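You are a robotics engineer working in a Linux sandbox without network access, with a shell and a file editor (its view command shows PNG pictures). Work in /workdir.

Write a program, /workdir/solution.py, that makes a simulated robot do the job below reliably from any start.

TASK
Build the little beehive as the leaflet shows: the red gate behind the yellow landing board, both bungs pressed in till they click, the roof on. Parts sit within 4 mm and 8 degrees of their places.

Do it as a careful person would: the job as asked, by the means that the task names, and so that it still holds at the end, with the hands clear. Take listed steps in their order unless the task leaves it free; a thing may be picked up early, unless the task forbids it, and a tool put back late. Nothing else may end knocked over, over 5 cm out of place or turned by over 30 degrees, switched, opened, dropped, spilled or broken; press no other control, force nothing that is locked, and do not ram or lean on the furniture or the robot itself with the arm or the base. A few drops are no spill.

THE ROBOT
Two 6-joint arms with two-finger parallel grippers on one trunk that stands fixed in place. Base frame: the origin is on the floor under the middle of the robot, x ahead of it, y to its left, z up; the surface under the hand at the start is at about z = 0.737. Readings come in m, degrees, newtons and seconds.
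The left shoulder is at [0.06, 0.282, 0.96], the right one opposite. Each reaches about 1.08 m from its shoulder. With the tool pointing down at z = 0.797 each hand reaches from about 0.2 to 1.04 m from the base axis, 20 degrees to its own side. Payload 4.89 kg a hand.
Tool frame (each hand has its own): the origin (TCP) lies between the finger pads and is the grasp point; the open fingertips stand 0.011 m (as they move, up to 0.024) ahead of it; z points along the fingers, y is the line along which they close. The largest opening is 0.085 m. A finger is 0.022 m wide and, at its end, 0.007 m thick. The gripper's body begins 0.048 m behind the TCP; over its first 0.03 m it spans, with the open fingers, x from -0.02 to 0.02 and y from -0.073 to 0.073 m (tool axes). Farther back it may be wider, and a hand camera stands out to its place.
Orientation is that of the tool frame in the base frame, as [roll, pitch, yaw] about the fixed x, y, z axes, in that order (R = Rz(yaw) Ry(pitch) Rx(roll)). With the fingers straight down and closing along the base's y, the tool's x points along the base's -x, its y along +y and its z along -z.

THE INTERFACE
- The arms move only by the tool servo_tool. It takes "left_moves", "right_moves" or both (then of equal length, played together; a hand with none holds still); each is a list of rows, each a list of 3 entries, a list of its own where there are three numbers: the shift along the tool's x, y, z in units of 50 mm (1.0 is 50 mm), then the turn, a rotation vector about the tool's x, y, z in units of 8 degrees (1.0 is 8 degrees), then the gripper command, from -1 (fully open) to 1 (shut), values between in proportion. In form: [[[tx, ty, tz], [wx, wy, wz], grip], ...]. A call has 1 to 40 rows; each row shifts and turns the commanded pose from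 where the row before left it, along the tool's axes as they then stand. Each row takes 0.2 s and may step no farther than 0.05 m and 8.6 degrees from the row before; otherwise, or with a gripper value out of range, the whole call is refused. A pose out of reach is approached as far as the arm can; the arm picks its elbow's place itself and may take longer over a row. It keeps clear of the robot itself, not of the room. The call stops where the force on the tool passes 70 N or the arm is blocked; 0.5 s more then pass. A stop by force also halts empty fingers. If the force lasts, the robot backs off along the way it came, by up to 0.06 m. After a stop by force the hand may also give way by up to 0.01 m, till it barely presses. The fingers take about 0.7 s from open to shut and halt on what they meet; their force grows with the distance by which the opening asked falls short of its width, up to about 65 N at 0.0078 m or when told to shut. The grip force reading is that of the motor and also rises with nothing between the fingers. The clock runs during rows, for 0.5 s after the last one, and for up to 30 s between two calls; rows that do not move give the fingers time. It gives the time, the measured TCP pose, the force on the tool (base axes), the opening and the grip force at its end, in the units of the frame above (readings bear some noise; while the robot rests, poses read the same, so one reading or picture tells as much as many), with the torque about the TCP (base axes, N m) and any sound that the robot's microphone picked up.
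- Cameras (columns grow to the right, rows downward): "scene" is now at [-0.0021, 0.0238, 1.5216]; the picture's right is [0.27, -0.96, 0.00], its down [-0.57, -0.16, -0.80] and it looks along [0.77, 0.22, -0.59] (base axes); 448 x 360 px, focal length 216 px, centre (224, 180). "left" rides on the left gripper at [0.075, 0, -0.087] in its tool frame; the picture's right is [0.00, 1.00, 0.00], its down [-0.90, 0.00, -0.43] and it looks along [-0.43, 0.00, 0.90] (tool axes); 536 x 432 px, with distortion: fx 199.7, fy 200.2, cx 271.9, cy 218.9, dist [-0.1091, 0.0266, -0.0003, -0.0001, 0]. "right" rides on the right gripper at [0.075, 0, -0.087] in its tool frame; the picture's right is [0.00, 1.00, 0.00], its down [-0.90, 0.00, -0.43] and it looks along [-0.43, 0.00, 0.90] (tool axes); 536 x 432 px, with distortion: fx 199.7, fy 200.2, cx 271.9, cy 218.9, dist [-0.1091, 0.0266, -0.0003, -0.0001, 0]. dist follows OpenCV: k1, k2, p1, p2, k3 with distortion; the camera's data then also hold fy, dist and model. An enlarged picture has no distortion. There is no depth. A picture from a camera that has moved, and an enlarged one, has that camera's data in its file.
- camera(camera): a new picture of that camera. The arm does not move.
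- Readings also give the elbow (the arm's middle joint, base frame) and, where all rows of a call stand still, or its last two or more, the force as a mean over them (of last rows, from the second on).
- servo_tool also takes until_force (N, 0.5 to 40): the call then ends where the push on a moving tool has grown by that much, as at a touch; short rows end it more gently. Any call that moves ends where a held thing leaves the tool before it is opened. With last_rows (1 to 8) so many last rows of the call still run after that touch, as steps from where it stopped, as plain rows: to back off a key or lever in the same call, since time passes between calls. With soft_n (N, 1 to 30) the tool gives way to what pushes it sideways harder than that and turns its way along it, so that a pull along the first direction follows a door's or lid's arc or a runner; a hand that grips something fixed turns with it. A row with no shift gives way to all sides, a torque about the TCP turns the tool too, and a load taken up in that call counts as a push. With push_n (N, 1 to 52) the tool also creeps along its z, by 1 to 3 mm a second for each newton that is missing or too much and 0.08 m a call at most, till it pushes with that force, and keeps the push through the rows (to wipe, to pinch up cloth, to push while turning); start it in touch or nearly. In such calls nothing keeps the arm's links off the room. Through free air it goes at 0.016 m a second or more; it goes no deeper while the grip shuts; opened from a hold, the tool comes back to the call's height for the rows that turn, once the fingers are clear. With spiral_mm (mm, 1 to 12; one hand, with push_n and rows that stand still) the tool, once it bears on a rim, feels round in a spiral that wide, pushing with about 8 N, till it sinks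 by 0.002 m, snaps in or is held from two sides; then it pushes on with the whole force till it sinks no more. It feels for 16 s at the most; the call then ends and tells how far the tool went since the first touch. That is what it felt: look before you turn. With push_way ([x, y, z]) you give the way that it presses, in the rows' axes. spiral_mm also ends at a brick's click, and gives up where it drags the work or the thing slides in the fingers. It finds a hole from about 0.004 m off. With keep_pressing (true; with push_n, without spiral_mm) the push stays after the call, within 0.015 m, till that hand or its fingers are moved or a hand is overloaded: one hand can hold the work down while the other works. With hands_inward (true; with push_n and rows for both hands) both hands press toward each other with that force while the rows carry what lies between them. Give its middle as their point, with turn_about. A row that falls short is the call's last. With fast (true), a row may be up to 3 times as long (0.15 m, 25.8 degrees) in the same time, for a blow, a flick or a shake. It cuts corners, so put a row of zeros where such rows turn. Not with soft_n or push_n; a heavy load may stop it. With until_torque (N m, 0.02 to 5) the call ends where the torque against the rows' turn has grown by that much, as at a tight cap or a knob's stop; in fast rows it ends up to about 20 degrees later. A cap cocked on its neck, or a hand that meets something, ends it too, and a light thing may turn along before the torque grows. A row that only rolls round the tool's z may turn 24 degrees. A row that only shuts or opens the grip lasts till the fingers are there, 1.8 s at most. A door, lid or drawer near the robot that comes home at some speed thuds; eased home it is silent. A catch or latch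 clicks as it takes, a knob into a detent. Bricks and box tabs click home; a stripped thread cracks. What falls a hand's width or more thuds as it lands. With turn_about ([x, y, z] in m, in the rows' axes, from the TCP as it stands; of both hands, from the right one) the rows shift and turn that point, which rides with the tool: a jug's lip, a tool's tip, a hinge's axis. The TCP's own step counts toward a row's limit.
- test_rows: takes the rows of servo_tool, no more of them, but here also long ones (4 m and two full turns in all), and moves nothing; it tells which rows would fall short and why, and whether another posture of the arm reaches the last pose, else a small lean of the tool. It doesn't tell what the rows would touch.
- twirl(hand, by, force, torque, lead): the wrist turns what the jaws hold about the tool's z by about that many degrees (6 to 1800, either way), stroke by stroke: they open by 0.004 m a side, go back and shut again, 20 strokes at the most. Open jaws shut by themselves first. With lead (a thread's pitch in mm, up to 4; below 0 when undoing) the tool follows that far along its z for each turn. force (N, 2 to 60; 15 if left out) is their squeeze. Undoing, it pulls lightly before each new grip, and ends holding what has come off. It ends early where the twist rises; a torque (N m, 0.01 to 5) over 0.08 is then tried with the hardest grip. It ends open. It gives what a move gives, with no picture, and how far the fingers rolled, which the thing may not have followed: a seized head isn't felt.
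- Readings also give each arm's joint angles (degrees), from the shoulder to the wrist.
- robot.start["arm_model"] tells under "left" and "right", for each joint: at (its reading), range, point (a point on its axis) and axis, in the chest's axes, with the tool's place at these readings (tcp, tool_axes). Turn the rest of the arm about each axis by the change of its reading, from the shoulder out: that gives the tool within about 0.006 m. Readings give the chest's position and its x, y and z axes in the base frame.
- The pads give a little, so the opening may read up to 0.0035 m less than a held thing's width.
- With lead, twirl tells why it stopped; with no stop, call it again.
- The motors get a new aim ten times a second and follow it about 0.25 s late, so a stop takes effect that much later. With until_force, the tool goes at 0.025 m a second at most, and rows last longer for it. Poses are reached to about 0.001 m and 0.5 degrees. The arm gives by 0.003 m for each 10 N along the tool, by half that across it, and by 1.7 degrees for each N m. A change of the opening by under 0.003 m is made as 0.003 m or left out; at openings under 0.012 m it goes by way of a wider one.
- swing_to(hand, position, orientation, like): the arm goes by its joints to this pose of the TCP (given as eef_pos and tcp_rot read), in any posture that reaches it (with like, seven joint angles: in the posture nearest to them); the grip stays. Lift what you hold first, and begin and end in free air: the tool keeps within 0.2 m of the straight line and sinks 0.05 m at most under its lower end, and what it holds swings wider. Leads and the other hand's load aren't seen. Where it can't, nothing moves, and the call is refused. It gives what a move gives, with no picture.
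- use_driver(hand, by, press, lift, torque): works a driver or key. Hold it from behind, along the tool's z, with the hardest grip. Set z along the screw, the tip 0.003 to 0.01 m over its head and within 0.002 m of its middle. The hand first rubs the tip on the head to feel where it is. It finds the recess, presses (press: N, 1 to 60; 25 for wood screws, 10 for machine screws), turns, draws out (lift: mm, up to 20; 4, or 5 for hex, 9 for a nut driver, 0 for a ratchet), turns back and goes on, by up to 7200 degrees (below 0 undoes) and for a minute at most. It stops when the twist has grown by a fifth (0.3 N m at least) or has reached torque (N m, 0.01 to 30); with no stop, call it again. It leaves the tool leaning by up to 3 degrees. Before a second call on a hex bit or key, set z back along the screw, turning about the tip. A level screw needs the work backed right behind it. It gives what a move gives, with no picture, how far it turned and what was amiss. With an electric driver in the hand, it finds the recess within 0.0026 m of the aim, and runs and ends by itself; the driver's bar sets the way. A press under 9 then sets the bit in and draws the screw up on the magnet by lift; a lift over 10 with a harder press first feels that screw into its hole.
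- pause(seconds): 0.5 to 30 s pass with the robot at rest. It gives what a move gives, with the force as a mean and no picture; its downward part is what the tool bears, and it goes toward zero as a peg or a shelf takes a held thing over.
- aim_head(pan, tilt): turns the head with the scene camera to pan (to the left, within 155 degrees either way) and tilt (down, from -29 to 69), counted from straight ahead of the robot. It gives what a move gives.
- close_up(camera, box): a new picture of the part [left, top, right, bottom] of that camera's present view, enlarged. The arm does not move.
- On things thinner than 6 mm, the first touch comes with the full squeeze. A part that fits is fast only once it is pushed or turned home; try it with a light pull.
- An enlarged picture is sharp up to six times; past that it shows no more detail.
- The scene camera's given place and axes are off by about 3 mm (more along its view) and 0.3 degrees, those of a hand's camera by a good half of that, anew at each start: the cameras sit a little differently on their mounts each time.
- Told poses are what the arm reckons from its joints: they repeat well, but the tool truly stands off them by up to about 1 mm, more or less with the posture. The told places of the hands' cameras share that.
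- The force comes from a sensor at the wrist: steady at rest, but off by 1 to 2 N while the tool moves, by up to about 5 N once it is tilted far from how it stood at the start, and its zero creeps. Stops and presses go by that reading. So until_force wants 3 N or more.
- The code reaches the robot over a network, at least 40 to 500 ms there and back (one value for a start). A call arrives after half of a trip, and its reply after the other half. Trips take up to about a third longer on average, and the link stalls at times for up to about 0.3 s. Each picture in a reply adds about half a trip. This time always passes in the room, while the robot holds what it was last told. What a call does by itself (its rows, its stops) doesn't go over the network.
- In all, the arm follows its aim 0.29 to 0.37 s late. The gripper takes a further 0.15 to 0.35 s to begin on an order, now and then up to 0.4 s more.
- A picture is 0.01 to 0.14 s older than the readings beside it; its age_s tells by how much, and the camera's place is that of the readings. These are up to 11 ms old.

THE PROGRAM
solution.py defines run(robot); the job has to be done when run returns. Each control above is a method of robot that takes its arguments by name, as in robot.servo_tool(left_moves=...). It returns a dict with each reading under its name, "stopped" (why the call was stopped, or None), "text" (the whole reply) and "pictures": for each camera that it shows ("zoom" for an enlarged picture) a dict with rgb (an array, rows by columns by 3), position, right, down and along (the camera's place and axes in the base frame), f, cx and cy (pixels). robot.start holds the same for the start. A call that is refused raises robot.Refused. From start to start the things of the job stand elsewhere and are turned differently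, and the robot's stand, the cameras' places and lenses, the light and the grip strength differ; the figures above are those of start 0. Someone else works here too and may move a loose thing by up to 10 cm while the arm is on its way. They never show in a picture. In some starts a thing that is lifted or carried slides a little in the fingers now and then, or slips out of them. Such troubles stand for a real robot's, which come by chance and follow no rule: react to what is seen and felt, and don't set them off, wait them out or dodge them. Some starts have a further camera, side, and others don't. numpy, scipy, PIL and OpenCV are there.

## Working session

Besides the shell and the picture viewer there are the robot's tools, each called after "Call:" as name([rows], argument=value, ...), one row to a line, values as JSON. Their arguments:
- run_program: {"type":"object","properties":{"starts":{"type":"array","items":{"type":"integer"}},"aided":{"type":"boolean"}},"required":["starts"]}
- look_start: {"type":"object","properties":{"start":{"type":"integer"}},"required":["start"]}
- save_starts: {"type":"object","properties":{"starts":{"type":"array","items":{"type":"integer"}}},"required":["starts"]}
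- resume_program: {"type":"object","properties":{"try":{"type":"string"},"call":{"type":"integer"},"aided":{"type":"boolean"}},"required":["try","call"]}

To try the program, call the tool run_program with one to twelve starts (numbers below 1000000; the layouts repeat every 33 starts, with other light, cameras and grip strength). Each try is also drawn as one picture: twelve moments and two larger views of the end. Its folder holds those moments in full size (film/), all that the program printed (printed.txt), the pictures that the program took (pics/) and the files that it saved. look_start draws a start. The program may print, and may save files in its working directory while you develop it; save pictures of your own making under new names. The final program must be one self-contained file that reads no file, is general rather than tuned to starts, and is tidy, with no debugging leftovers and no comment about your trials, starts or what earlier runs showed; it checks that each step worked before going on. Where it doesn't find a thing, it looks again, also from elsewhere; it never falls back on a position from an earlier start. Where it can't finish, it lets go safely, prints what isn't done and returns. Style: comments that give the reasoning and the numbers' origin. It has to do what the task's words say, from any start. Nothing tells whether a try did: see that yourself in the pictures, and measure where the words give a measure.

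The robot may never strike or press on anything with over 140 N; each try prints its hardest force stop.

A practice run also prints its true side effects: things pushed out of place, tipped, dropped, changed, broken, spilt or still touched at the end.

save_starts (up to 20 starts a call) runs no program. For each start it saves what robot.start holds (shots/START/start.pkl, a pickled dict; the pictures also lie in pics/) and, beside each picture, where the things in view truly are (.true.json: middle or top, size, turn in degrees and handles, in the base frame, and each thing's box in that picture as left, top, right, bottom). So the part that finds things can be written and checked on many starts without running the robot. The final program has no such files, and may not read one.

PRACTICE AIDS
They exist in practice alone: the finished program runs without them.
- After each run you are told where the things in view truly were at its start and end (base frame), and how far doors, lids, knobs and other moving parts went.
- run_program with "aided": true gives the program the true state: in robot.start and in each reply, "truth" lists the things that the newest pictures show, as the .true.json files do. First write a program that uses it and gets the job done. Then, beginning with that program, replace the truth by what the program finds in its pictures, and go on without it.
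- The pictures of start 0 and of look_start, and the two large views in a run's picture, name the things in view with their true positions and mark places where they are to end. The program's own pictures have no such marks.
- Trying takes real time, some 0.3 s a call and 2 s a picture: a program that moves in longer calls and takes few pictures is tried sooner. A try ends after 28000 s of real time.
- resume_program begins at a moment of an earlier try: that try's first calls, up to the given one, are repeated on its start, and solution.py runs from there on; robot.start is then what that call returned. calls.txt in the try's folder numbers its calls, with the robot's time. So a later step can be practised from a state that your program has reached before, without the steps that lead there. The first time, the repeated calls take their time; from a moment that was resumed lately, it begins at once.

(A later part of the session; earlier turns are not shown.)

```bash
cd /workdir && ls && wc -l src/*.py dev/*.py && cat src/10_geometry.py src/20_parts.py src/25_hand.py
```

```text
dev
mont.py
pics
runs
shots
solution.py
src
start0
tmp
   240 src/10_geometry.py
   150 src/20_parts.py
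    41 src/25_hand.py
   278 src/30_vision.py
   255 src/35_search.py
   141 src/40_reach.py
   127 src/50_grasps.py
   194 src/60_robot.py
   224 src/70_room.py
   348 src/80_planner.py
   334 src/90_job.py
     9 dev/build.py
    44 dev/common.py
    43 dev/debug.py
    69 dev/dims.py
    13 dev/dims2.py
     9 dev/ed.py
    40 dev/faces.py
     7 dev/lay.py
    50 dev/mini.py
    68 dev/mock.py
    35 dev/reach.py
     8 dev/show.py
     7 dev/t_dbg.py
    19 dev/t_search.py
    30 dev/tools.py
    13 dev/x_collect.py
  2796 total
import collections
import functools
import heapq
import itertools

import cv2
import numpy as np
from scipy import ndimage
from scipy.spatial import ConvexHull
from scipy.spatial.transform import Rotation

MM = 0.001
UP = np.array([0.0, 0.0, 1.0])


# ----------------------------------------------------------------------------
# Poses (4 x 4 matrices, metres; angles in degrees unless said otherwise)
# ----------------------------------------------------------------------------

def turn(axis, degrees):
    """A turn about the x, y or z axis."""
    i = "xyz".index(axis)
    j, k = (i + 1) % 3, (i + 2) % 3
    c, s = np.cos(np.radians(degrees)), np.sin(np.radians(degrees))
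    T = np.eye(4)
    T[j, j], T[j, k], T[k, j], T[k, k] = c, -s, s, c
    return T


def shift(x=0.0, y=0.0, z=0.0):
    T = np.eye(4)
    T[:3, 3] = x, y, z
    return T


def pose_of(R, p):
    T = np.eye(4)
    T[:3, :3], T[:3, 3] = R, p
    return T


def inverse(T):
    return np.linalg.inv(T)


def apply(T, points):
    return np.asarray(points) @ T[:3, :3].T + T[:3, 3]


def unit(v):
    return v / np.maximum(np.linalg.norm(v, axis=-1, keepdims=True), 1e-12)


def dots(a, b):
    return np.einsum("...i,...i->...", a, b)


def frame_along(z, x=(0.6, 0.8, 0.01)):
    """A rotation matrix with this z axis, and its x axis as near as may be to the one given."""
    z = unit(np.asarray(z, float))
    y = unit(np.cross(z, x))
    return np.c_[np.cross(y, z), y, z]


def nudge(step, pivot):
    """The motion for a step [shift, rotation vector in radians] about a pivot."""
    R = Rotation.from_rotvec(step[3:]).as_matrix()
    return pose_of(R, pivot + step[:3] - R @ pivot)


def step_between(A, B, pivot):
    """The step about a pivot that takes pose A to pose B."""
    M = B @ inverse(A)
    return np.r_[apply(M, pivot) - pivot, Rotation.from_matrix(M[:3, :3]).as_rotvec()]


def apart(A, B, point=(0, 0, 0)):
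    """How far two poses differ: (metres at a point of theirs, degrees)."""
    step = step_between(A, B, apply(A, point))
    return np.linalg.norm(step[:3]), np.degrees(np.linalg.norm(step[3:]))


def line(A, B, metres, degrees=7.0):
    """Poses on the straight way from A (left out) to B, in steps no longer than given."""
    step = step_between(A, B, A[:3, 3])
    far, angle = apart(A, B)
    n = int(max(1, np.ceil(far / metres), np.ceil(angle / degrees)))
    return np.array([nudge(step * (i + 1) / n, A[:3, 3]) @ A for i in range(n)])


def heading(T):
    return np.degrees(np.arctan2(T[1, 0], T[0, 0]))


def spread(across, up, tilt, yaw):
    """Standard deviations of a step, from millimetres and degrees."""
    return np.r_[across * MM, across * MM, up * MM, np.radians([tilt, tilt, yaw])]


# ----------------------------------------------------------------------------
# Shapes: unions of convex solids, with sampled edges for the cameras and
# boxes for the clearance checks. They are written down in millimetres.
# ----------------------------------------------------------------------------

class Solid:
    """The convex solid between two rings of corners."""

    def __init__(self, ring_a, ring_b, colour, bevel=0.0):
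        n = len(ring_a)
        self.corners = np.vstack([ring_a, ring_b]) * MM
        self.colour, self.bevel = colour, bevel * MM
        faces = [[i, (i + 1) % n, n + (i + 1) % n, n + i] for i in range(n)]
        faces += [list(range(n)), list(range(n, 2 * n))]
        planes = []
        for face in faces:
            ring = self.corners[face]
            middle = ring.mean(0)
            normal = unit(np.cross(ring - middle, np.roll(ring, -1, 0) - middle).sum(0))
            normal *= np.sign(normal @ (middle - self.corners.mean(0)))
            planes.append(np.r_[normal, -normal @ middle])
        self.planes = np.array(planes)
        self.edges = []  # (corner, corner, face, face)
        for i in range(n):
            j = (i + 1) % n
            self.edges += [(i, j, i, n), (n + i, n + j, i, n + 1), (j, n + j, i, j)]

    def holds(self, points):
        return (points @ self.planes[:, :3].T + self.planes[:, 3]).max(-1) < 0


def prism(outline, axis, low, high, colour, bevel=0.0):
    """A convex outline (in the two other axes, in xyz order) drawn out along an axis."""
    outline = np.array(outline, float)
    rings = [np.insert(outline, "xyz".index(axis), level, axis=1) for level in (low, high)]
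    return Solid(*rings, colour, bevel)


def box(x, y, z, colour, bevel=0.0):
    outline = [(x[0], y[0]), (x[1], y[0]), (x[1], y[1]), (x[0], y[1])]
    return prism(outline, "z", z[0], z[1], colour, bevel)


def circle(x, y, z, radius, sides):
    a = np.arange(sides) * 2 * np.pi / sides
    return np.c_[x + radius * np.cos(a), y + radius * np.sin(a), np.full(sides, float(z))]


def both(half):
    return -half, half


def block(x, y, z):
    """A clearance box as (pose, half sizes)."""
    ends = np.array([x, y, z], float) * MM
    return shift(*ends.mean(1)), np.abs(ends[:, 1] - ends[:, 0]) / 2


SHARP, SMOOTH, JOINT, RIM = range(4)  # kinds of edge
COLOURS = ("wood", "cedar", "cork", "yellow", "red", "maroon", "green", "pale", "white", "steel", "dark")


class Shape:
    def __init__(self, solids, blocks, holes=(), with_edges=True):
        """holes are (x, y, z, radius, +1 or -1): round rims in a face that looks up or down."""
        self.solids = solids
        self.block_poses = np.array([b[0] for b in blocks])
        self.block_halves = np.array([b[1] for b in blocks])
        self.corners = np.vstack([s.corners for s in solids])
        self.low, self.high = self.corners.min(0), self.corners.max(0)
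        self.middle = (self.low + self.high) / 2
        self.radius = np.linalg.norm(self.corners - self.middle, axis=1).max()
        self.planes = np.vstack([s.planes for s in solids])
        self.first_planes = np.cumsum([0] + [len(s.planes) for s in solids[:-1]])
        if not with_edges:
            return
        table = np.vstack([self._edge_samples(s) for s in solids] + [self._rim_samples(*h) for h in holes])
        self.points, self.tangents, self.normals_a, self.normals_b = np.split(table[:, :12], 4, axis=1)
        self.kinds, self.colours = table[:, 12].astype(int), table[:, 13].astype(int)
        self.bevels, self.lengths = table[:, 14], table[:, 15]

    def _edge_samples(self, solid):
        rows = []
        for i, j, f, g in solid.edges:
            a, b = solid.corners[i], solid.corners[j]
            na, nb = solid.planes[f, :3], solid.planes[g, :3]
            length = np.linalg.norm(b - a)
            # The errors along one edge go together, so a long edge gets only
            # as many samples as the root of its length.
            count = max(1, int(1.2 * np.sqrt(length / MM) - 0.5))
            kind = SMOOTH if na @ nb > 0.8 else SHARP
            for k in range(count):
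                rows.append([*(a + (b - a) * (k + 0.75) / (count + 0.5)), *((b - a) / length), *na, *nb,
                             kind, COLOURS.index(solid.colour), solid.bevel, length / count])
        rows = np.array(rows)
        p, na, nb = rows[:, :3], rows[:, 6:9], rows[:, 9:12]
        cos = dots(na, nb)[:, None]
        on_a, on_b = unit(nb - cos * na), unit(na - cos * nb)  # along each face, past the edge
        keep = np.ones(len(rows), bool)
        for other in self.solids:
            if other is not solid:
                # Where another solid carries a face on, the edge shows only as a change of colour.
                joined = (other.holds(p + 0.2 * MM * on_a - 0.02 * MM * na)
                          | other.holds(p + 0.2 * MM * on_b - 0.02 * MM * nb))
                rows[joined, 12] = JOINT
                if other.colour == solid.colour:
                    keep &= ~joined
        return rows[keep]

    def _rim_samples(self, x, y, z, radius, facing):
        count = 8 + int(radius)
        ring = circle(x, y, z, radius, count) * MM
        inward = unit(np.array([x, y, z]) * MM - ring)
        rest = [RIM, COLOURS.index(self.solids[0].colour), 0.0, 2 * np.pi * radius * MM / count]
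        return np.c_[ring, np.cross(inward, UP), np.tile(facing * UP, (count, 1)), inward, np.tile(rest, (count, 1))]

    def entries(self, eye, points):
        """For each point and solid: after what share of the way from the eye (own frame) the solid is met."""
        at_eye = self.planes[:, :3] @ eye + self.planes[:, 3]
        rate = (points - eye) @ self.planes[:, :3].T
        crossing = -at_eye / np.where(np.abs(rate) < 1e-12, 1e-12, rate)
        enter = np.maximum.reduceat(np.where(rate < 0, crossing, 0.0), self.first_planes, axis=1)
        leave = np.minimum.reduceat(np.where(rate < 0, np.inf, crossing), self.first_planes, axis=1)
        return np.where(np.maximum(enter, 0) < leave, enter, np.inf)

    def hides(self, eye, points):
        """Which of the points (own frame) lie behind this shape, seen from the eye."""
        hidden = np.zeros(len(points), bool)
        near = np.linalg.norm(np.cross(unit(points - eye), self.middle - eye), axis=1) < self.radius
        if near.any():
            hidden[near] = (self.entries(eye, points[near]) < 1).any(1)
        return hidden

    def rests(self):
        """The turns in which the shape can lie on a level top: one for each large face of its hull."""
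        hull = ConvexHull(self.corners)
        a, b, c = self.corners[hull.simplices].transpose(1, 0, 2)
        normals, which = np.unique(hull.equations[:, :3].round(2), axis=0, return_inverse=True)
        areas = np.bincount(which.ravel(), np.linalg.norm(np.cross(b - a, c - a), axis=1))
        return np.array([frame_along(-n).T for n in normals[areas > 0.2 * areas.max()]])


# ----------------------------------------------------------------------------
# The kit. Sizes in millimetres, measured from close-ups of the parts. Every
# part has its axes as in the finished hive: x along it (the feeder at +x),
# the landing board toward -y, z up.
# ----------------------------------------------------------------------------

SIGNS = (-1, 1)
FRAME_NOTCHES = (-87, -56, -25, 6, 37)
EXCLUDER_NOTCH, FEEDER_NOTCH = 57.8, 81.2
GATE_X = -40
BUNG_X = 75
FLOOR_TOP, POST_TOP, PIN_TOP = 18, 133, 142
CROWN_TOP = 7.8


def floor_shape():
    solids = [box(both(128), both(75), (3.8, FLOOR_TOP), "cedar"), box(both(118), both(65), (0, 3.8), "cedar"),
              box((GATE_X - 45, GATE_X + 45), (-105, -75), (8, FLOOR_TOP), "yellow", 1.5)]
    blocks = [block(both(128), both(75), (0, FLOOR_TOP)), block((GATE_X - 45, GATE_X + 45), (-105, -75), (8, FLOOR_TOP))]
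    for i, j in itertools.product(SIGNS, SIGNS):
        # A post is a core and three lips, which leave a groove for each of two walls.
        for x, y in (((106, 128), (53, 75)), ((100, 106), (66.5, 75)),
                     ((100, 108.5), (47, 55.5)), ((119.5, 128), (47, 53))):
            solids.append(box(i * np.array(x), j * np.array(y), (FLOOR_TOP, POST_TOP), "cedar"))
        pin = i * 117, j * 64
        solids.append(Solid(circle(*pin, POST_TOP, 3.1, 8), circle(*pin, PIN_TOP, 2, 8), "wood"))
        blocks += [block((i * 100, i * 128), (j * 47, j * 75), (FLOOR_TOP, POST_TOP)),
                   block((pin[0] - 3, pin[0] + 3), (pin[1] - 3, pin[1] + 3), (POST_TOP, PIN_TOP))]
    return Shape(solids, blocks)


def eased(half, top):
    """A board's outline with its two lower corners cut off."""
    return [(-half + 2, 0), (half - 2, 0), (half, 5), (half, top), (-half, top), (-half, 5)]


def end_wall_shape():
    return Shape([prism(eased(52, 115), "x", -5, 5, "pale")], [block(both(5), both(52), (0, 115))])


def long_wall_shape(numbered):
    solids = [prism(eased(105, 102), "y", -5, 5, "pale")]
    blocks = [block(both(105), both(5), (0, 102))]
    notches = [(x, 8.7) for x in FRAME_NOTCHES] + [(EXCLUDER_NOTCH, 3.7), (FEEDER_NOTCH, 8.7)]
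    starts, ends = [-105] + [x + half for x, half in notches], [x - half for x, half in notches] + [105]
    for a, b in zip(starts, ends):
        right = [(b, 115)] if b == 105 else [(b, 112), (b - 3, 115)]
        left = [(a, 115)] if a == -105 else [(a + 3, 115), (a, 112)]
        solids.append(prism([(a, 102), (b, 102)] + right + left, "y", -5, 5, "pale"))
        blocks.append(block((a, b), both(5), (102, 115)))
    if numbered:  # the two rails that the gate runs in
        for i in SIGNS:
            solids += [box((GATE_X + i * 22.5, GATE_X + i * 28), (-10.1, -5), (17, 60), "steel", 0.5),
                       box((GATE_X + i * 18, GATE_X + i * 28), (-13.1, -10.1), (17, 60), "steel", 0.5)]
            blocks.append(block((GATE_X + i * 18, GATE_X + i * 28), (-13.1, -5), (17, 60)))
    return Shape(solids, blocks)


def gate_shape():
    return Shape([prism(eased(22, 90), "y", -2, 2, "red"), box(both(6), (-19.7, -2), (71.5, 89), "red", 2.0)],
                 [block(both(22), both(2), (0, 90)), block(both(6), (-20, -2), (71, 89))])


def frame_shape():
    """Hanging parts have their origin in their top face."""
    solids = [box(both(8), both(65.5), (-12, 0), "wood", 0.5), box(both(5), both(43), (-98, -92.5), "wood", 0.5),
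              box(both(1.5), both(43), (-92.5, -12), "yellow")]
    solids += [box(both(8), (j * 43, j * 54.5), (-98, -12), "wood", 0.5) for j in SIGNS]
    return Shape(solids, [block(both(8), both(65.5), (-12, 0)), block(both(8), both(54.5), (-98, -12))])


def excluder_shape():
    return Shape([box(both(3), both(65.5), (-12, 0), "white", 0.5), box(both(1.5), both(54), (-110, -12), "white", 0.5)],
                 [block(both(3), both(65.5), (-12, 0)), block(both(1.5), both(54), (-110, -12))])


def feeder_shape():
    half = [(17, -44.8), (17, 44.8), (15.8, 46), (-15.8, 46)]
    solids = [prism(half + [(-x, -y) for x, y in half], "z", -98, 0, "green")]
    for j in SIGNS:
        solids += [box(both(8), (j * 46, j * 65.5), (-12, 0), "green", 0.5),
                   box(both(8), (j * 46, j * 54.5), (-32, -12), "green", 0.5)]
    return Shape(solids, [block(both(17), both(46), (-98, 0)), block(both(8), both(65.5), (-12, 0)),
                          block(both(8), both(54.5), (-32, -12))])


def crown_shape():
    holes = [(i * 117, j * 64, 3.8) for i in SIGNS for j in SIGNS] + [(i * BUNG_X, 0, 11.3) for i in SIGNS]
    return Shape([box(both(128), both(75), (0, CROWN_TOP), "wood"), box(both(35), both(7), (CROWN_TOP, 24), "cedar", 1.5)],
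                 [block(both(128), both(75), (0, CROWN_TOP)), block(both(35), both(7), (CROWN_TOP, 24))],
                 [(x, y, z, radius, facing) for x, y, radius in holes for z, facing in ((CROWN_TOP, 1), (0, -1))])


def bung_shape():
    return Shape([Solid(circle(0, 0, 7.8, 15.85, 24), circle(0, 0, 20, 15.85, 24), "cork"),
                  Solid(circle(0, 0, 0, 9.8, 12), circle(0, 0, 7.8, 11, 12), "cork")],
                 [(turn("z", a) @ shift(z=10 * MM), np.array([14.8, 6.2, 10]) * MM) for a in (0, 45, 90, 135)])


def roof_shape():
    solids = [prism([(-82, 0), (82, 0), (82, 36.5), (0, 63.4), (-82, 36.5)], "x", -134.7, 134.7, "white"),
              box(both(143), both(8), (66, 83), "white", 1.5)]
    blocks = [block(both(135), both(82), (0, 37)), block(both(143), both(8), (66, 83))]
    for j in SIGNS:
        solids.append(prism([(0, 63.4), (j * 93, 33), (j * 94, 37.3), (0, 68.2)], "x", -143, 143, "maroon"))
        blocks.append((shift(0, j * 45 * MM, 46 * MM) @ turn("x", -j * 18), np.array([143, 50, 7]) * MM))
    return Shape(solids, blocks)


def wall_rack_shape():
    solids = [box(both(125), both(57), (0, 8), "wood", 1.0)]
    solids += [box(both(125), (y - 3, y + 3), (8, 24), "wood", 1.0) for y in (-53.5, -36.5, -8.5, 8.5, 36.5, 53.5)]
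    return Shape(solids, [block(both(125), both(57), (0, 24))])


RACK_NOTCHES = (-102, -68, -34, 0, 34, 66, 106)  # five frames, the excluder, the feeder


def frame_rack_shape():
    solids = [box((-124, 136), both(66), (0, 8), "wood", 0.5)]
    blocks = [block((-124, 136), both(66), (0, 8))]
    halves = [9.3] * 5 + [4.5, 9.3]
    starts = [-124] + [x + half for x, half in zip(RACK_NOTCHES, halves)]
    ends = [x - half for x, half in zip(RACK_NOTCHES, halves)] + [136]
    for j in SIGNS:
        y = j * 56, j * 66
        solids.append(box((-124, 136), y, (92, 114), "wood"))
        solids += [box(x, y, (114, 122), "wood") for x in zip(starts, ends)]
        solids += [box(x, y, (8, 92), "wood", 0.5) for x in ((-124, -112), (124, 136))]
        blocks.append(block((-124, 136), y, (8, 122)))
    return Shape(solids, blocks)


def stand_shape():
    solids = [box(both(30), both(25), (0, 5), "wood", 0.5), box(both(30), both(8), (5, 8), "wood", 0.5)]
    solids += [box(both(30), (j * 2.5, j * 8), (8, 36), "wood", 0.5) for j in SIGNS]
    return Shape(solids, [block(both(30), both(25), (0, 5)), block(both(30), both(8), (5, 36))])


def leaflet_shape():
    """An A3 card that leans back by 30 degrees on a foot."""
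    card = prism([(0, 0), (2, 0), (157, 262), (155, 262)], "x", -211, 211, "white")
    return Shape([card], [(shift(0, 81 * MM, 131 * MM) @ turn("x", -30.6), np.array([216, 10, 160]) * MM),
                          block(both(216), (0, 170), (0, 5))])


def place(x=0.0, y=0.0, z=0.0, yaw=0.0):
    return shift(x * MM, y * MM, z * MM) @ turn("z", yaw)


# ----------------------------------------------------------------------------
# The hand, in the tool frame
# ----------------------------------------------------------------------------

WIDEST = 85 * MM


def tip_reach(opening):
    """How far the fingertips stand ahead of the TCP: they swing on 57 mm links, from 24 mm shut to 11 mm open."""
    link = 57 * MM
    return 24 * MM - 0.93 * (link - np.sqrt(link ** 2 - (opening / 2 - 5 * MM) ** 2))


@functools.lru_cache(maxsize=None)
def hand_shape(millimetres):
    """The hand at an opening. A pad is 7 mm thick; from 5 mm behind its tip a 6 mm backing lies on it."""
    gap, tip = millimetres / 2, tip_reach(millimetres * MM) / MM
    pads = [(both(11), (j * gap, j * (gap + 7)), (tip - 38, tip)) for j in SIGNS]
    rest = [(both(20), both(min(75, gap + 60)), (-100, -48)),
            (both(37), both(37), (-145, -98)),  # the body
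            ((66, 98), both(15), (-112, -78)), ((37, 70), both(6), (-122, -98)),  # the camera and its bracket
            ((-55, -30), both(18), (-116, -80))]  # a box on the far side
    for j in SIGNS:
        rest += [(both(7.5), (j * (gap + 7), j * (gap + 11.5)), (tip - 8, tip - 5)),
                 (both(7.5), (j * (gap + 7), j * (gap + 13)), (tip - 38, tip - 8)),
                 (both(14), (j * gap, j * (gap + 31)), (tip - 50, tip - 38)),
                 (both(20), (j * gap * 0.75, j * min(75, gap + 46)), (-48, tip - 50))]
    # The camera looks out of its own housing, so that must not hide anything from it.
    solids = [box(*sizes, "dark") for sizes in pads + rest[:2] + rest[4:]]
    return Shape(solids, [block(*sizes) for sizes in pads + rest], with_edges=False)


def fingertips_shape(opening):
    """The pads' tips, by which a hand's camera learns how it sits on its mount."""
    gap, tip = opening / MM / 2, tip_reach(opening) / MM
    half = [(11, tip - 37.5), (11, tip - 4), (9.8, tip - 1.2), (7, tip)]
    outline = half + [(-x, z) for x, z in half[::-1]]
    solids = [prism(outline, "y", j * gap, j * (gap + 7), "dark") for j in SIGNS]
    return Shape(solids, [block(both(11), both(gap + 7), (tip - 37.5, tip))])
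```

```bash
cd /workdir && cat src/50_grasps.py src/60_robot.py
```

```text
# ----------------------------------------------------------------------------
# How each kind of part can be held, and where it belongs
# ----------------------------------------------------------------------------

def pinch(closing, tip, lean, width, cost):
    """Two grasps (camera on either side) as (tool pose in the part's frame, width, cost).

    The fingers close along a level direction (`closing`, degrees from x). The
    middle of their tips is at `tip`: (along the closing direction, across it,
    height) in millimetres. They come from above, leaning toward +across.
    """
    T = (turn("z", closing) @ place(*tip) @ turn("x", 180 - lean) @ shift(z=-tip_reach(width * MM)))
    return [(T @ turn("z", roll), width * MM, cost) for roll in (90, -90)]


def lean_cost(lean):
    return (abs(lean) / 45) ** 2 if abs(lean) < 60 else 1.8 + (abs(lean) - 60) / 60


def edge_grasps(closing, width, half, bottom, top, depths, spots, under=True):
    """Grasps over the edges of an upright board; depths maps a grasp's depth to its cost."""
    grasps = []
    for (depth, cost), across, lean in itertools.product(depths.items(), spots, range(-60, 61, 15)):
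        # Of a leaning pad, 22 mm wide with rounded corners, one corner goes deepest.
        height = top - depth + 8 * abs(np.sin(np.radians(lean)))
        grasps += pinch(closing, (0, across, height), lean, width, cost + lean_cost(lean) + (across / half) ** 2)
    depth = max(depths)
    for side, part, slant in itertools.product(SIGNS, (0.2, 0.45, 0.7), (-30, 0, 30)):
        lean = side * 90 + slant
        grasps += pinch(closing, (0, side * (half - depth), top + part * (bottom - top)), lean, width, 1.5 + lean_cost(lean))
    for part, slant in itertools.product((-0.5, 0, 0.5) if under else (), (-30, 0, 30)):
        grasps += pinch(closing, (0, part * half, bottom + depth), 180 + slant, width, 4.0)
    return grasps


def span_grasps(closing, width, tips, leans, cost, along=0):
    return [g for tip in tips for lean in leans
            for g in pinch(closing, (along, *tip), lean, width, cost + lean_cost(lean - np.mean(leans)))]


class Kind:
    """What parts of one kind have in common.

    travel: how far above its seat the part first meets its guides.
    narrows: heights above the seat where it enters further guides.
    turns: the turns about z under which it looks and fits the same.
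    passable: whether two hands have room on it at once.
    tight: how far above its seat a push fit begins to bind.
    slide: how far above its seat it is guided well enough to be let go.
    """

    def __init__(self, shape, grasps, travel, narrows=(), turns=(0, 180), passable=True, tight=0, slide=10):
        self.shape, self.turns, self.passable = shape, turns, passable
        self.travel, self.tight, self.slide = travel * MM, tight * MM, slide * MM
        self.narrows = [self.travel] + [n * MM for n in narrows]
        poses, widths, costs = (np.array(column) for column in zip(*grasps))
        free = np.zeros(len(poses), bool)
        for width in np.unique(widths):  # only the pads may touch the part
            rows = widths == width
            free[rows] = shape_gaps(hand_shape(round(width / MM) + 2), poses[rows],
                                    (shape.block_poses, shape.block_halves), 2 * MM) > 0.5 * MM
        self.grasps, self.widths, self.costs = poses[free], widths[free], costs[free]

    def blindness(self, grasps):
        """0 to 1: a hand's camera that stands right over the part cannot see how its lower end meets the guides."""
        eyes = (grasps @ np.array([75 * MM, 0, -87 * MM, 1]))[:, :2]
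        return ramp(np.maximum(self.shape.low[:2] - eyes, eyes - self.shape.high[:2]).max(1), 30 * MM, 10 * MM)


def kinds_of_parts():
    wall = {26: 0.0, 20: 0.4}
    # In the hive the outermost frame and the feeder leave the fingers little
    # room, so there are shallow grasps too.
    bar = {19: 0.0, 12: 0.5, 9: 1.0}
    slants = range(-45, 46, 15)
    long_grasps = edge_grasps(90, 10, 105, 0, 115, wall, (-86, -71, -47, -22, 0, 22, 41, 71, 86))
    # Held by two of its teeth, a long wall lets the hand lean across it, which adds much reach.
    long_grasps += [g for lean in (15, 30, 60) for side in SIGNS for g in pinch(
        0, (6, -side * 15, 110.4) if lean == 60 else (6, 0, 103.5 + lean / 10), side * lean, 44.6, 1.3 + lean_cost(lean))]
    bar_spots = range(-48, 49, 12)
    # At each lean the pads cover as much of the gate's knob as they can without touching its plate.
    tips = {45: (-24.5, 85), 30: (-22.2, 80), 15: (-19.2, 75), 0: (-15, 71),
            -15: (-13.7, 72), -30: (-12.7, 73), -45: (-11, 74), -60: (-8.7, 75)}
    knob = [g for lean, tip in tips.items() for g in pinch(0, (0, *tip), lean, 12, lean_cost(lean + 15) / 2)]
    # A gate that lies is taken by its long edges, from whichever face is up.
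    heights = range(15, 76, 10)
    lying = [g for depth, cost in ((8, 2.0), (4, 2.5), (1, 3.2)) for side in SIGNS
             for g in span_grasps(0, 44, [(-side * depth, z) for z in heights], [side * 90 + s for s in slants], cost)]
    feeder = edge_grasps(0, 34, 47, -98, 0, {19: 0.0, 12: 0.5, 9: 1.0}, range(-32, 33, 8))
    posts = [g for closing in range(0, 360, 90) for side in SIGNS for lean in slants for g in pinch(
        closing, (61, side * 114, 108) if closing % 180 else (114, side * 61, 108), lean, 28, lean_cost(lean))]

    def by_handle(height, width, leans, weight, closings=(90,)):
        return [g for closing in closings for lean in leans for g in pinch(
            closing, (0, 0, height + 11 * abs(np.sin(np.radians(lean)))), lean, width, weight * lean_cost(lean))]

    return {
        "hive floor": Kind(floor_shape(), posts, 0),
        "end wall": Kind(end_wall_shape(), edge_grasps(0, 10, 52, 0, 115, wall, range(-36, 37, 9)), POST_TOP - FLOOR_TOP),
        "plain long wall": Kind(long_wall_shape(False), long_grasps, POST_TOP - FLOOR_TOP, turns=(0,)),
        "numbered long wall": Kind(long_wall_shape(True), long_grasps, POST_TOP - FLOOR_TOP, turns=(0,)),
        "gate": Kind(gate_shape(), knob + lying, 60, turns=(0,), slide=22),
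        "frame": Kind(frame_shape(), edge_grasps(0, 16, 54.5, -98, 0, bar, bar_spots, under=False), 99, (13,)),
        "excluder": Kind(excluder_shape(), edge_grasps(0, 6, 54, -110, 0, bar, bar_spots, under=False), 111, (13,)),
        "feeder": Kind(feeder_shape(), feeder, 99, (33, 13)),
        "crown board": Kind(crown_shape(), by_handle(9.5, 14, slants, 1), PIN_TOP - POST_TOP, passable=False),
        "bung": Kind(bung_shape(), by_handle(9, 31.7, (-30, -15, 0, 15, 30), 3, range(0, 180, 15)), CROWN_TOP,
                     turns=tuple(range(0, 360, 30)), passable=False, tight=5),
        "roof": Kind(roof_shape(), by_handle(68.5, 16, slants, 2), 26, passable=False),
    }


HANGING = FLOOR_TOP + 113.6  # a 12 mm bar in a notch whose bottom is 101.6 mm up the wall
ROOF_SEAT = 123.5  # its skirt reaches down past the crown board

# The leaflet's steps: (part, its pose in the hive, the parts that guide it there)
STEPS = ([("end wall", place(i * 114, 0, FLOOR_TOP), ["hive floor"]) for i in SIGNS]
         + [("plain long wall", place(0, 61, FLOOR_TOP), ["hive floor"]),
            ("numbered long wall", place(0, -61, FLOOR_TOP), ["hive floor"]),
            ("gate", place(GATE_X, -68.5, FLOOR_TOP), ["numbered long wall"])]
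         + [(name, place(x, 0, HANGING), ["plain long wall", "numbered long wall"])
            for name, x in zip(["frame"] * 5 + ["excluder", "feeder"], [*FRAME_NOTCHES, EXCLUDER_NOTCH, FEEDER_NOTCH])]
         + [("crown board", place(z=POST_TOP), ["hive floor"])]
         + [("bung", place(i * BUNG_X, 0, POST_TOP), ["crown board"]) for i in SIGNS]
         + [("roof", place(z=ROOF_SEAT), ["hive floor"])])


# ----------------------------------------------------------------------------
# The robot: cameras and arms
# ----------------------------------------------------------------------------

class Setback(Exception):
    """A step did not work out; the job looks again and plans anew."""

    def __init__(self, why, lost=None):
        super().__init__(why)
        self.lost = lost  # a thing whose place is no longer known


def told_pose(picture):
    axes = np.c_[picture["right"], picture["down"], picture["along"]]
    return pose_of(Rotation.from_matrix(axes).as_matrix(), picture["position"])


class Camera:
    SHARPEST = 6  # enlargement past which no detail is gained

    def __init__(self, body, name, doubt, arm=None):
        picture = body.robot.start["pictures"][name]
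        self.body, self.name, self.doubt, self.arm = body, name, doubt, arm
        self.size = np.array(picture["rgb"].shape[1::-1])
        self.f, self.centre = picture["f"], np.array([picture["cx"], picture["cy"]])
        self.k1, self.k2 = picture.get("dist", (0, 0))[:2]
        self.mount = inverse(self.holder) @ told_pose(picture)

    @property
    def holder(self):
        return self.arm.pose if self.arm else np.eye(4)

    @property
    def pose(self):
        return self.holder @ self.mount

    def adopt(self, view, doubt):
        """Take over the corrected pose of a view that was taken from where the camera is now."""
        self.mount, self.doubt = inverse(self.holder) @ view.pose, doubt

    def pixels(self, points):
        local = apply(inverse(self.pose), points)
        flat = local[:, :2] / np.maximum(local[:, 2:], 0.02)
        r2 = np.minimum(dots(flat, flat), 4)[:, None]
        return np.clip(flat * (1 + self.k1 * r2 + self.k2 * r2 ** 2) * self.f + self.centre, 0, self.size)

    def look(self, points, tiles=1):
        """An enlarged view that holds the points, put together from tiles x tiles pictures."""
        pixels = self.pixels(points)
        low, high = pixels.min(0), pixels.max(0)
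        share = np.clip(1.1 * ((high - low) / self.size).max(), tiles / self.SHARPEST, 1)
        size = (share * self.size / tiles).astype(int)
        corner = np.clip((low + high - tiles * size) / 2, 0, self.size - tiles * size).astype(int)
        first, *rest = (self._enlarge(corner + size * tile, size) for tile in np.ndindex(tiles, tiles))
        whole = np.tile(first["rgb"], (tiles, tiles, 1))
        for picture in rest:
            offset = np.float32([[1, 0, first["cx"] - picture["cx"]], [0, 1, first["cy"] - picture["cy"]]])
            cv2.warpAffine(picture["rgb"], offset, whole.shape[1::-1], whole, borderMode=cv2.BORDER_TRANSPARENT)
        view = View(dict(first, rgb=whole), self.pose, self.doubt.copy(), self.body.visible_parts(self.arm))
        view.arms, view.own = [(a.pose, a.opening) for a in self.body.arms], self.body.arms.index(self.arm) if self.arm else None  #D
        return view

    def _enlarge(self, corner, size):
        edges = [int(v) for v in (*corner, *(corner + size))]
        return self.body.robot.close_up(camera=self.name, box=edges)["pictures"]["zoom"]


@functools.lru_cache(maxsize=None)
def rod_shape(length, radius):
    return Shape([Solid(circle(0, 0, -radius, radius, 8), circle(0, 0, length + radius, radius, 8), "white")],
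                 [block(both(radius), both(radius), (-radius, length + radius))], with_edges=False)


class Arm:
    def __init__(self, body, side):
        self.body, self.side = body, side
        start = body.robot.start
        self.linkage = Linkage(np.add(start["chest position"], start["arm_model"][side]["point"][0]))
        self.outward = np.sign(self.linkage.base[1])
        # Parked here, the arm hides nothing of the table from the head and leaves the other arm room.
        self.parking = shift(0.5, 0.55 * self.outward, 1.17) @ turn("y", 180)
        self.held = self.hold = self.width = None  # the part in the fingers, its pose in the tool frame, its width
        self.bias = np.zeros(6)  # the step from the told pose to where the pictures put the tool
        self.asked = WIDEST
        self.read(start)
        self.camera = Camera(body, side, spread(2, 2, 0.2, 0.2), self)

    def read(self, reply):
        self.told = pose_of(Rotation.from_euler("xyz", reply[self.side + "_tcp_rot"], degrees=True).as_matrix(),
                            reply[self.side + "_eef_pos"])
        self.force = np.array(reply[self.side + "_force"])
        self.opening = float(np.clip(reply[self.side + "_grip_width"], 0, WIDEST))
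        self.rebias(self.bias)

    def rebias(self, bias):
        self.bias = bias
        self.pose = nudge(bias, self.told[:3, 3]) @ self.told
        if self.held:
            self.held.pose = self.pose @ self.hold

    def locate(self, view):
        """Take the tool's pose, and with it the hold, from a fitted view of its camera."""
        pose = view.pose @ inverse(self.camera.mount)
        if self.held:
            self.hold = inverse(pose) @ self.held.pose
        self.rebias(step_between(self.told, pose, self.told[:3, 3]))

    def take(self, part, grasp):
        self.held, self.hold, self.width = part, inverse(grasp), self.opening
        part.carrier, part.pose = self, self.pose @ self.hold

    def calibrate_camera(self, rng):
        """The camera sits up to 3 mm off its told place; the fingertips in its picture show by how much."""
        tips = Thing("fingertips", fingertips_shape(self.opening), self.pose)
        view = self.camera.look(tips.corners)
        view.robot_parts = []
        align_view(view, [tips], [], 1.7, rng)
        refine([([tips], spread(0.05, 0.05, 0.01, 0.01))], [view], [], (0.6, 0.4, 0.3, 0.2))
        note('tips', self.side, agreement([tips], [view], []), (inverse(self.pose) @ view.pose)[:3, 3] * 1000); snap('tips', [view], [tips])  #D
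        if agreement([tips], [view], [])[0] > 0.4:
            self.camera.adopt(view, spread(1, 1, 0.2, 0.2))

    def hand(self):
        return Thing("hand", hand_shape(round(self.opening / MM)), self.pose)

    def limbs(self, pose=None):
        return [Thing("link", rod_shape(round(np.linalg.norm(b - a) / MM), round(radius / MM)),
                      pose_of(frame_along(b - a), a))
                for a, b, radius in self.linkage.links(self.pose if pose is None else pose)]

    def follow(self, poses, rest=0, **options):
        """Lead the tool through the poses, then let it rest for some rows. Returns why it stopped early, or None.

        Rows count from the measured pose, so that the arm's steady sag does not add up.
        """
        told = np.array([nudge(-self.bias, T[:3, 3]) @ T for T in (self.pose, *poses)])
        grip = float(1 - 2 * self.asked / WIDEST)
        rows = [[(T[:3, 3] / 0.05).tolist(), (Rotation.from_matrix(T[:3, :3]).as_rotvec(degrees=True) / 8).tolist(), grip]
                for T in inverse(told[:-1]) @ told[1:]] + [[[0, 0, 0], [0, 0, 0], grip]] * rest
        for first in range(0, len(rows), 40):
            reply = self.body.robot.servo_tool(**{self.side + "_moves": rows[first:first + 40]}, **options)
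            self.body.hear(reply)
            moved(self, poses, len(rows), options, reply)  #D
            if self.held and self.opening < 0.5 * self.width:
                part, self.held = self.held, None
                raise Setback(f"the {part.name} slipped out of the fingers", part)
            if reply["stopped"]:
                return reply["stopped"]
        return None

    def glide(self, target, stride=15 * MM, **options):
        return self.follow(line(self.pose, target, stride), rest=1, **options)

    def settle(self, target, point):
        """Go to a pose close by so that a point (tool frame) comes as near to its place as it can.

        The arm moves in whole millimetres and half degrees. So it is turned
        first, and what the turn leaves at the point is made up by whole steps.
        """
        for _ in range(3):
            far, angle = apart(self.pose, target)
            if far > 2 * MM or angle > 0.35:
                self.glide(target, 4 * MM)
        for _ in range(2):
            miss = (apply(target, point) - apply(self.pose, point)) / MM
            if np.abs(miss[:2]).max() > 0.55:
                self.glide(shift(*np.rint(miss) * MM) @ self.pose)

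    def set_fingers(self, opening):
        self.asked = float(np.clip(opening, 0, WIDEST))
        self.follow([], rest=3)


class Body:
    """The robot's arms and cameras."""

    def __init__(self, robot):
        self.robot, self.clicks = robot, 0
        self.arms = [Arm(self, "left"), Arm(self, "right")]
        self.head = Camera(self, "scene", spread(4, 4, 0.35, 0.35))

    def hear(self, reply):
        for arm in self.arms:
            arm.read(reply)
        self.clicks += any(word in reply["text"] for word in ("snap", "click"))

    def other(self, arm):
        return self.arms[arm is self.arms[0]]

    def visible_parts(self, seen_from):
        """The parts of the robot that may hide something from a hand's camera, or from the head's."""
        return [part for arm in self.arms for part in [arm.hand()] + ([] if arm is seen_from else arm.limbs())]
```

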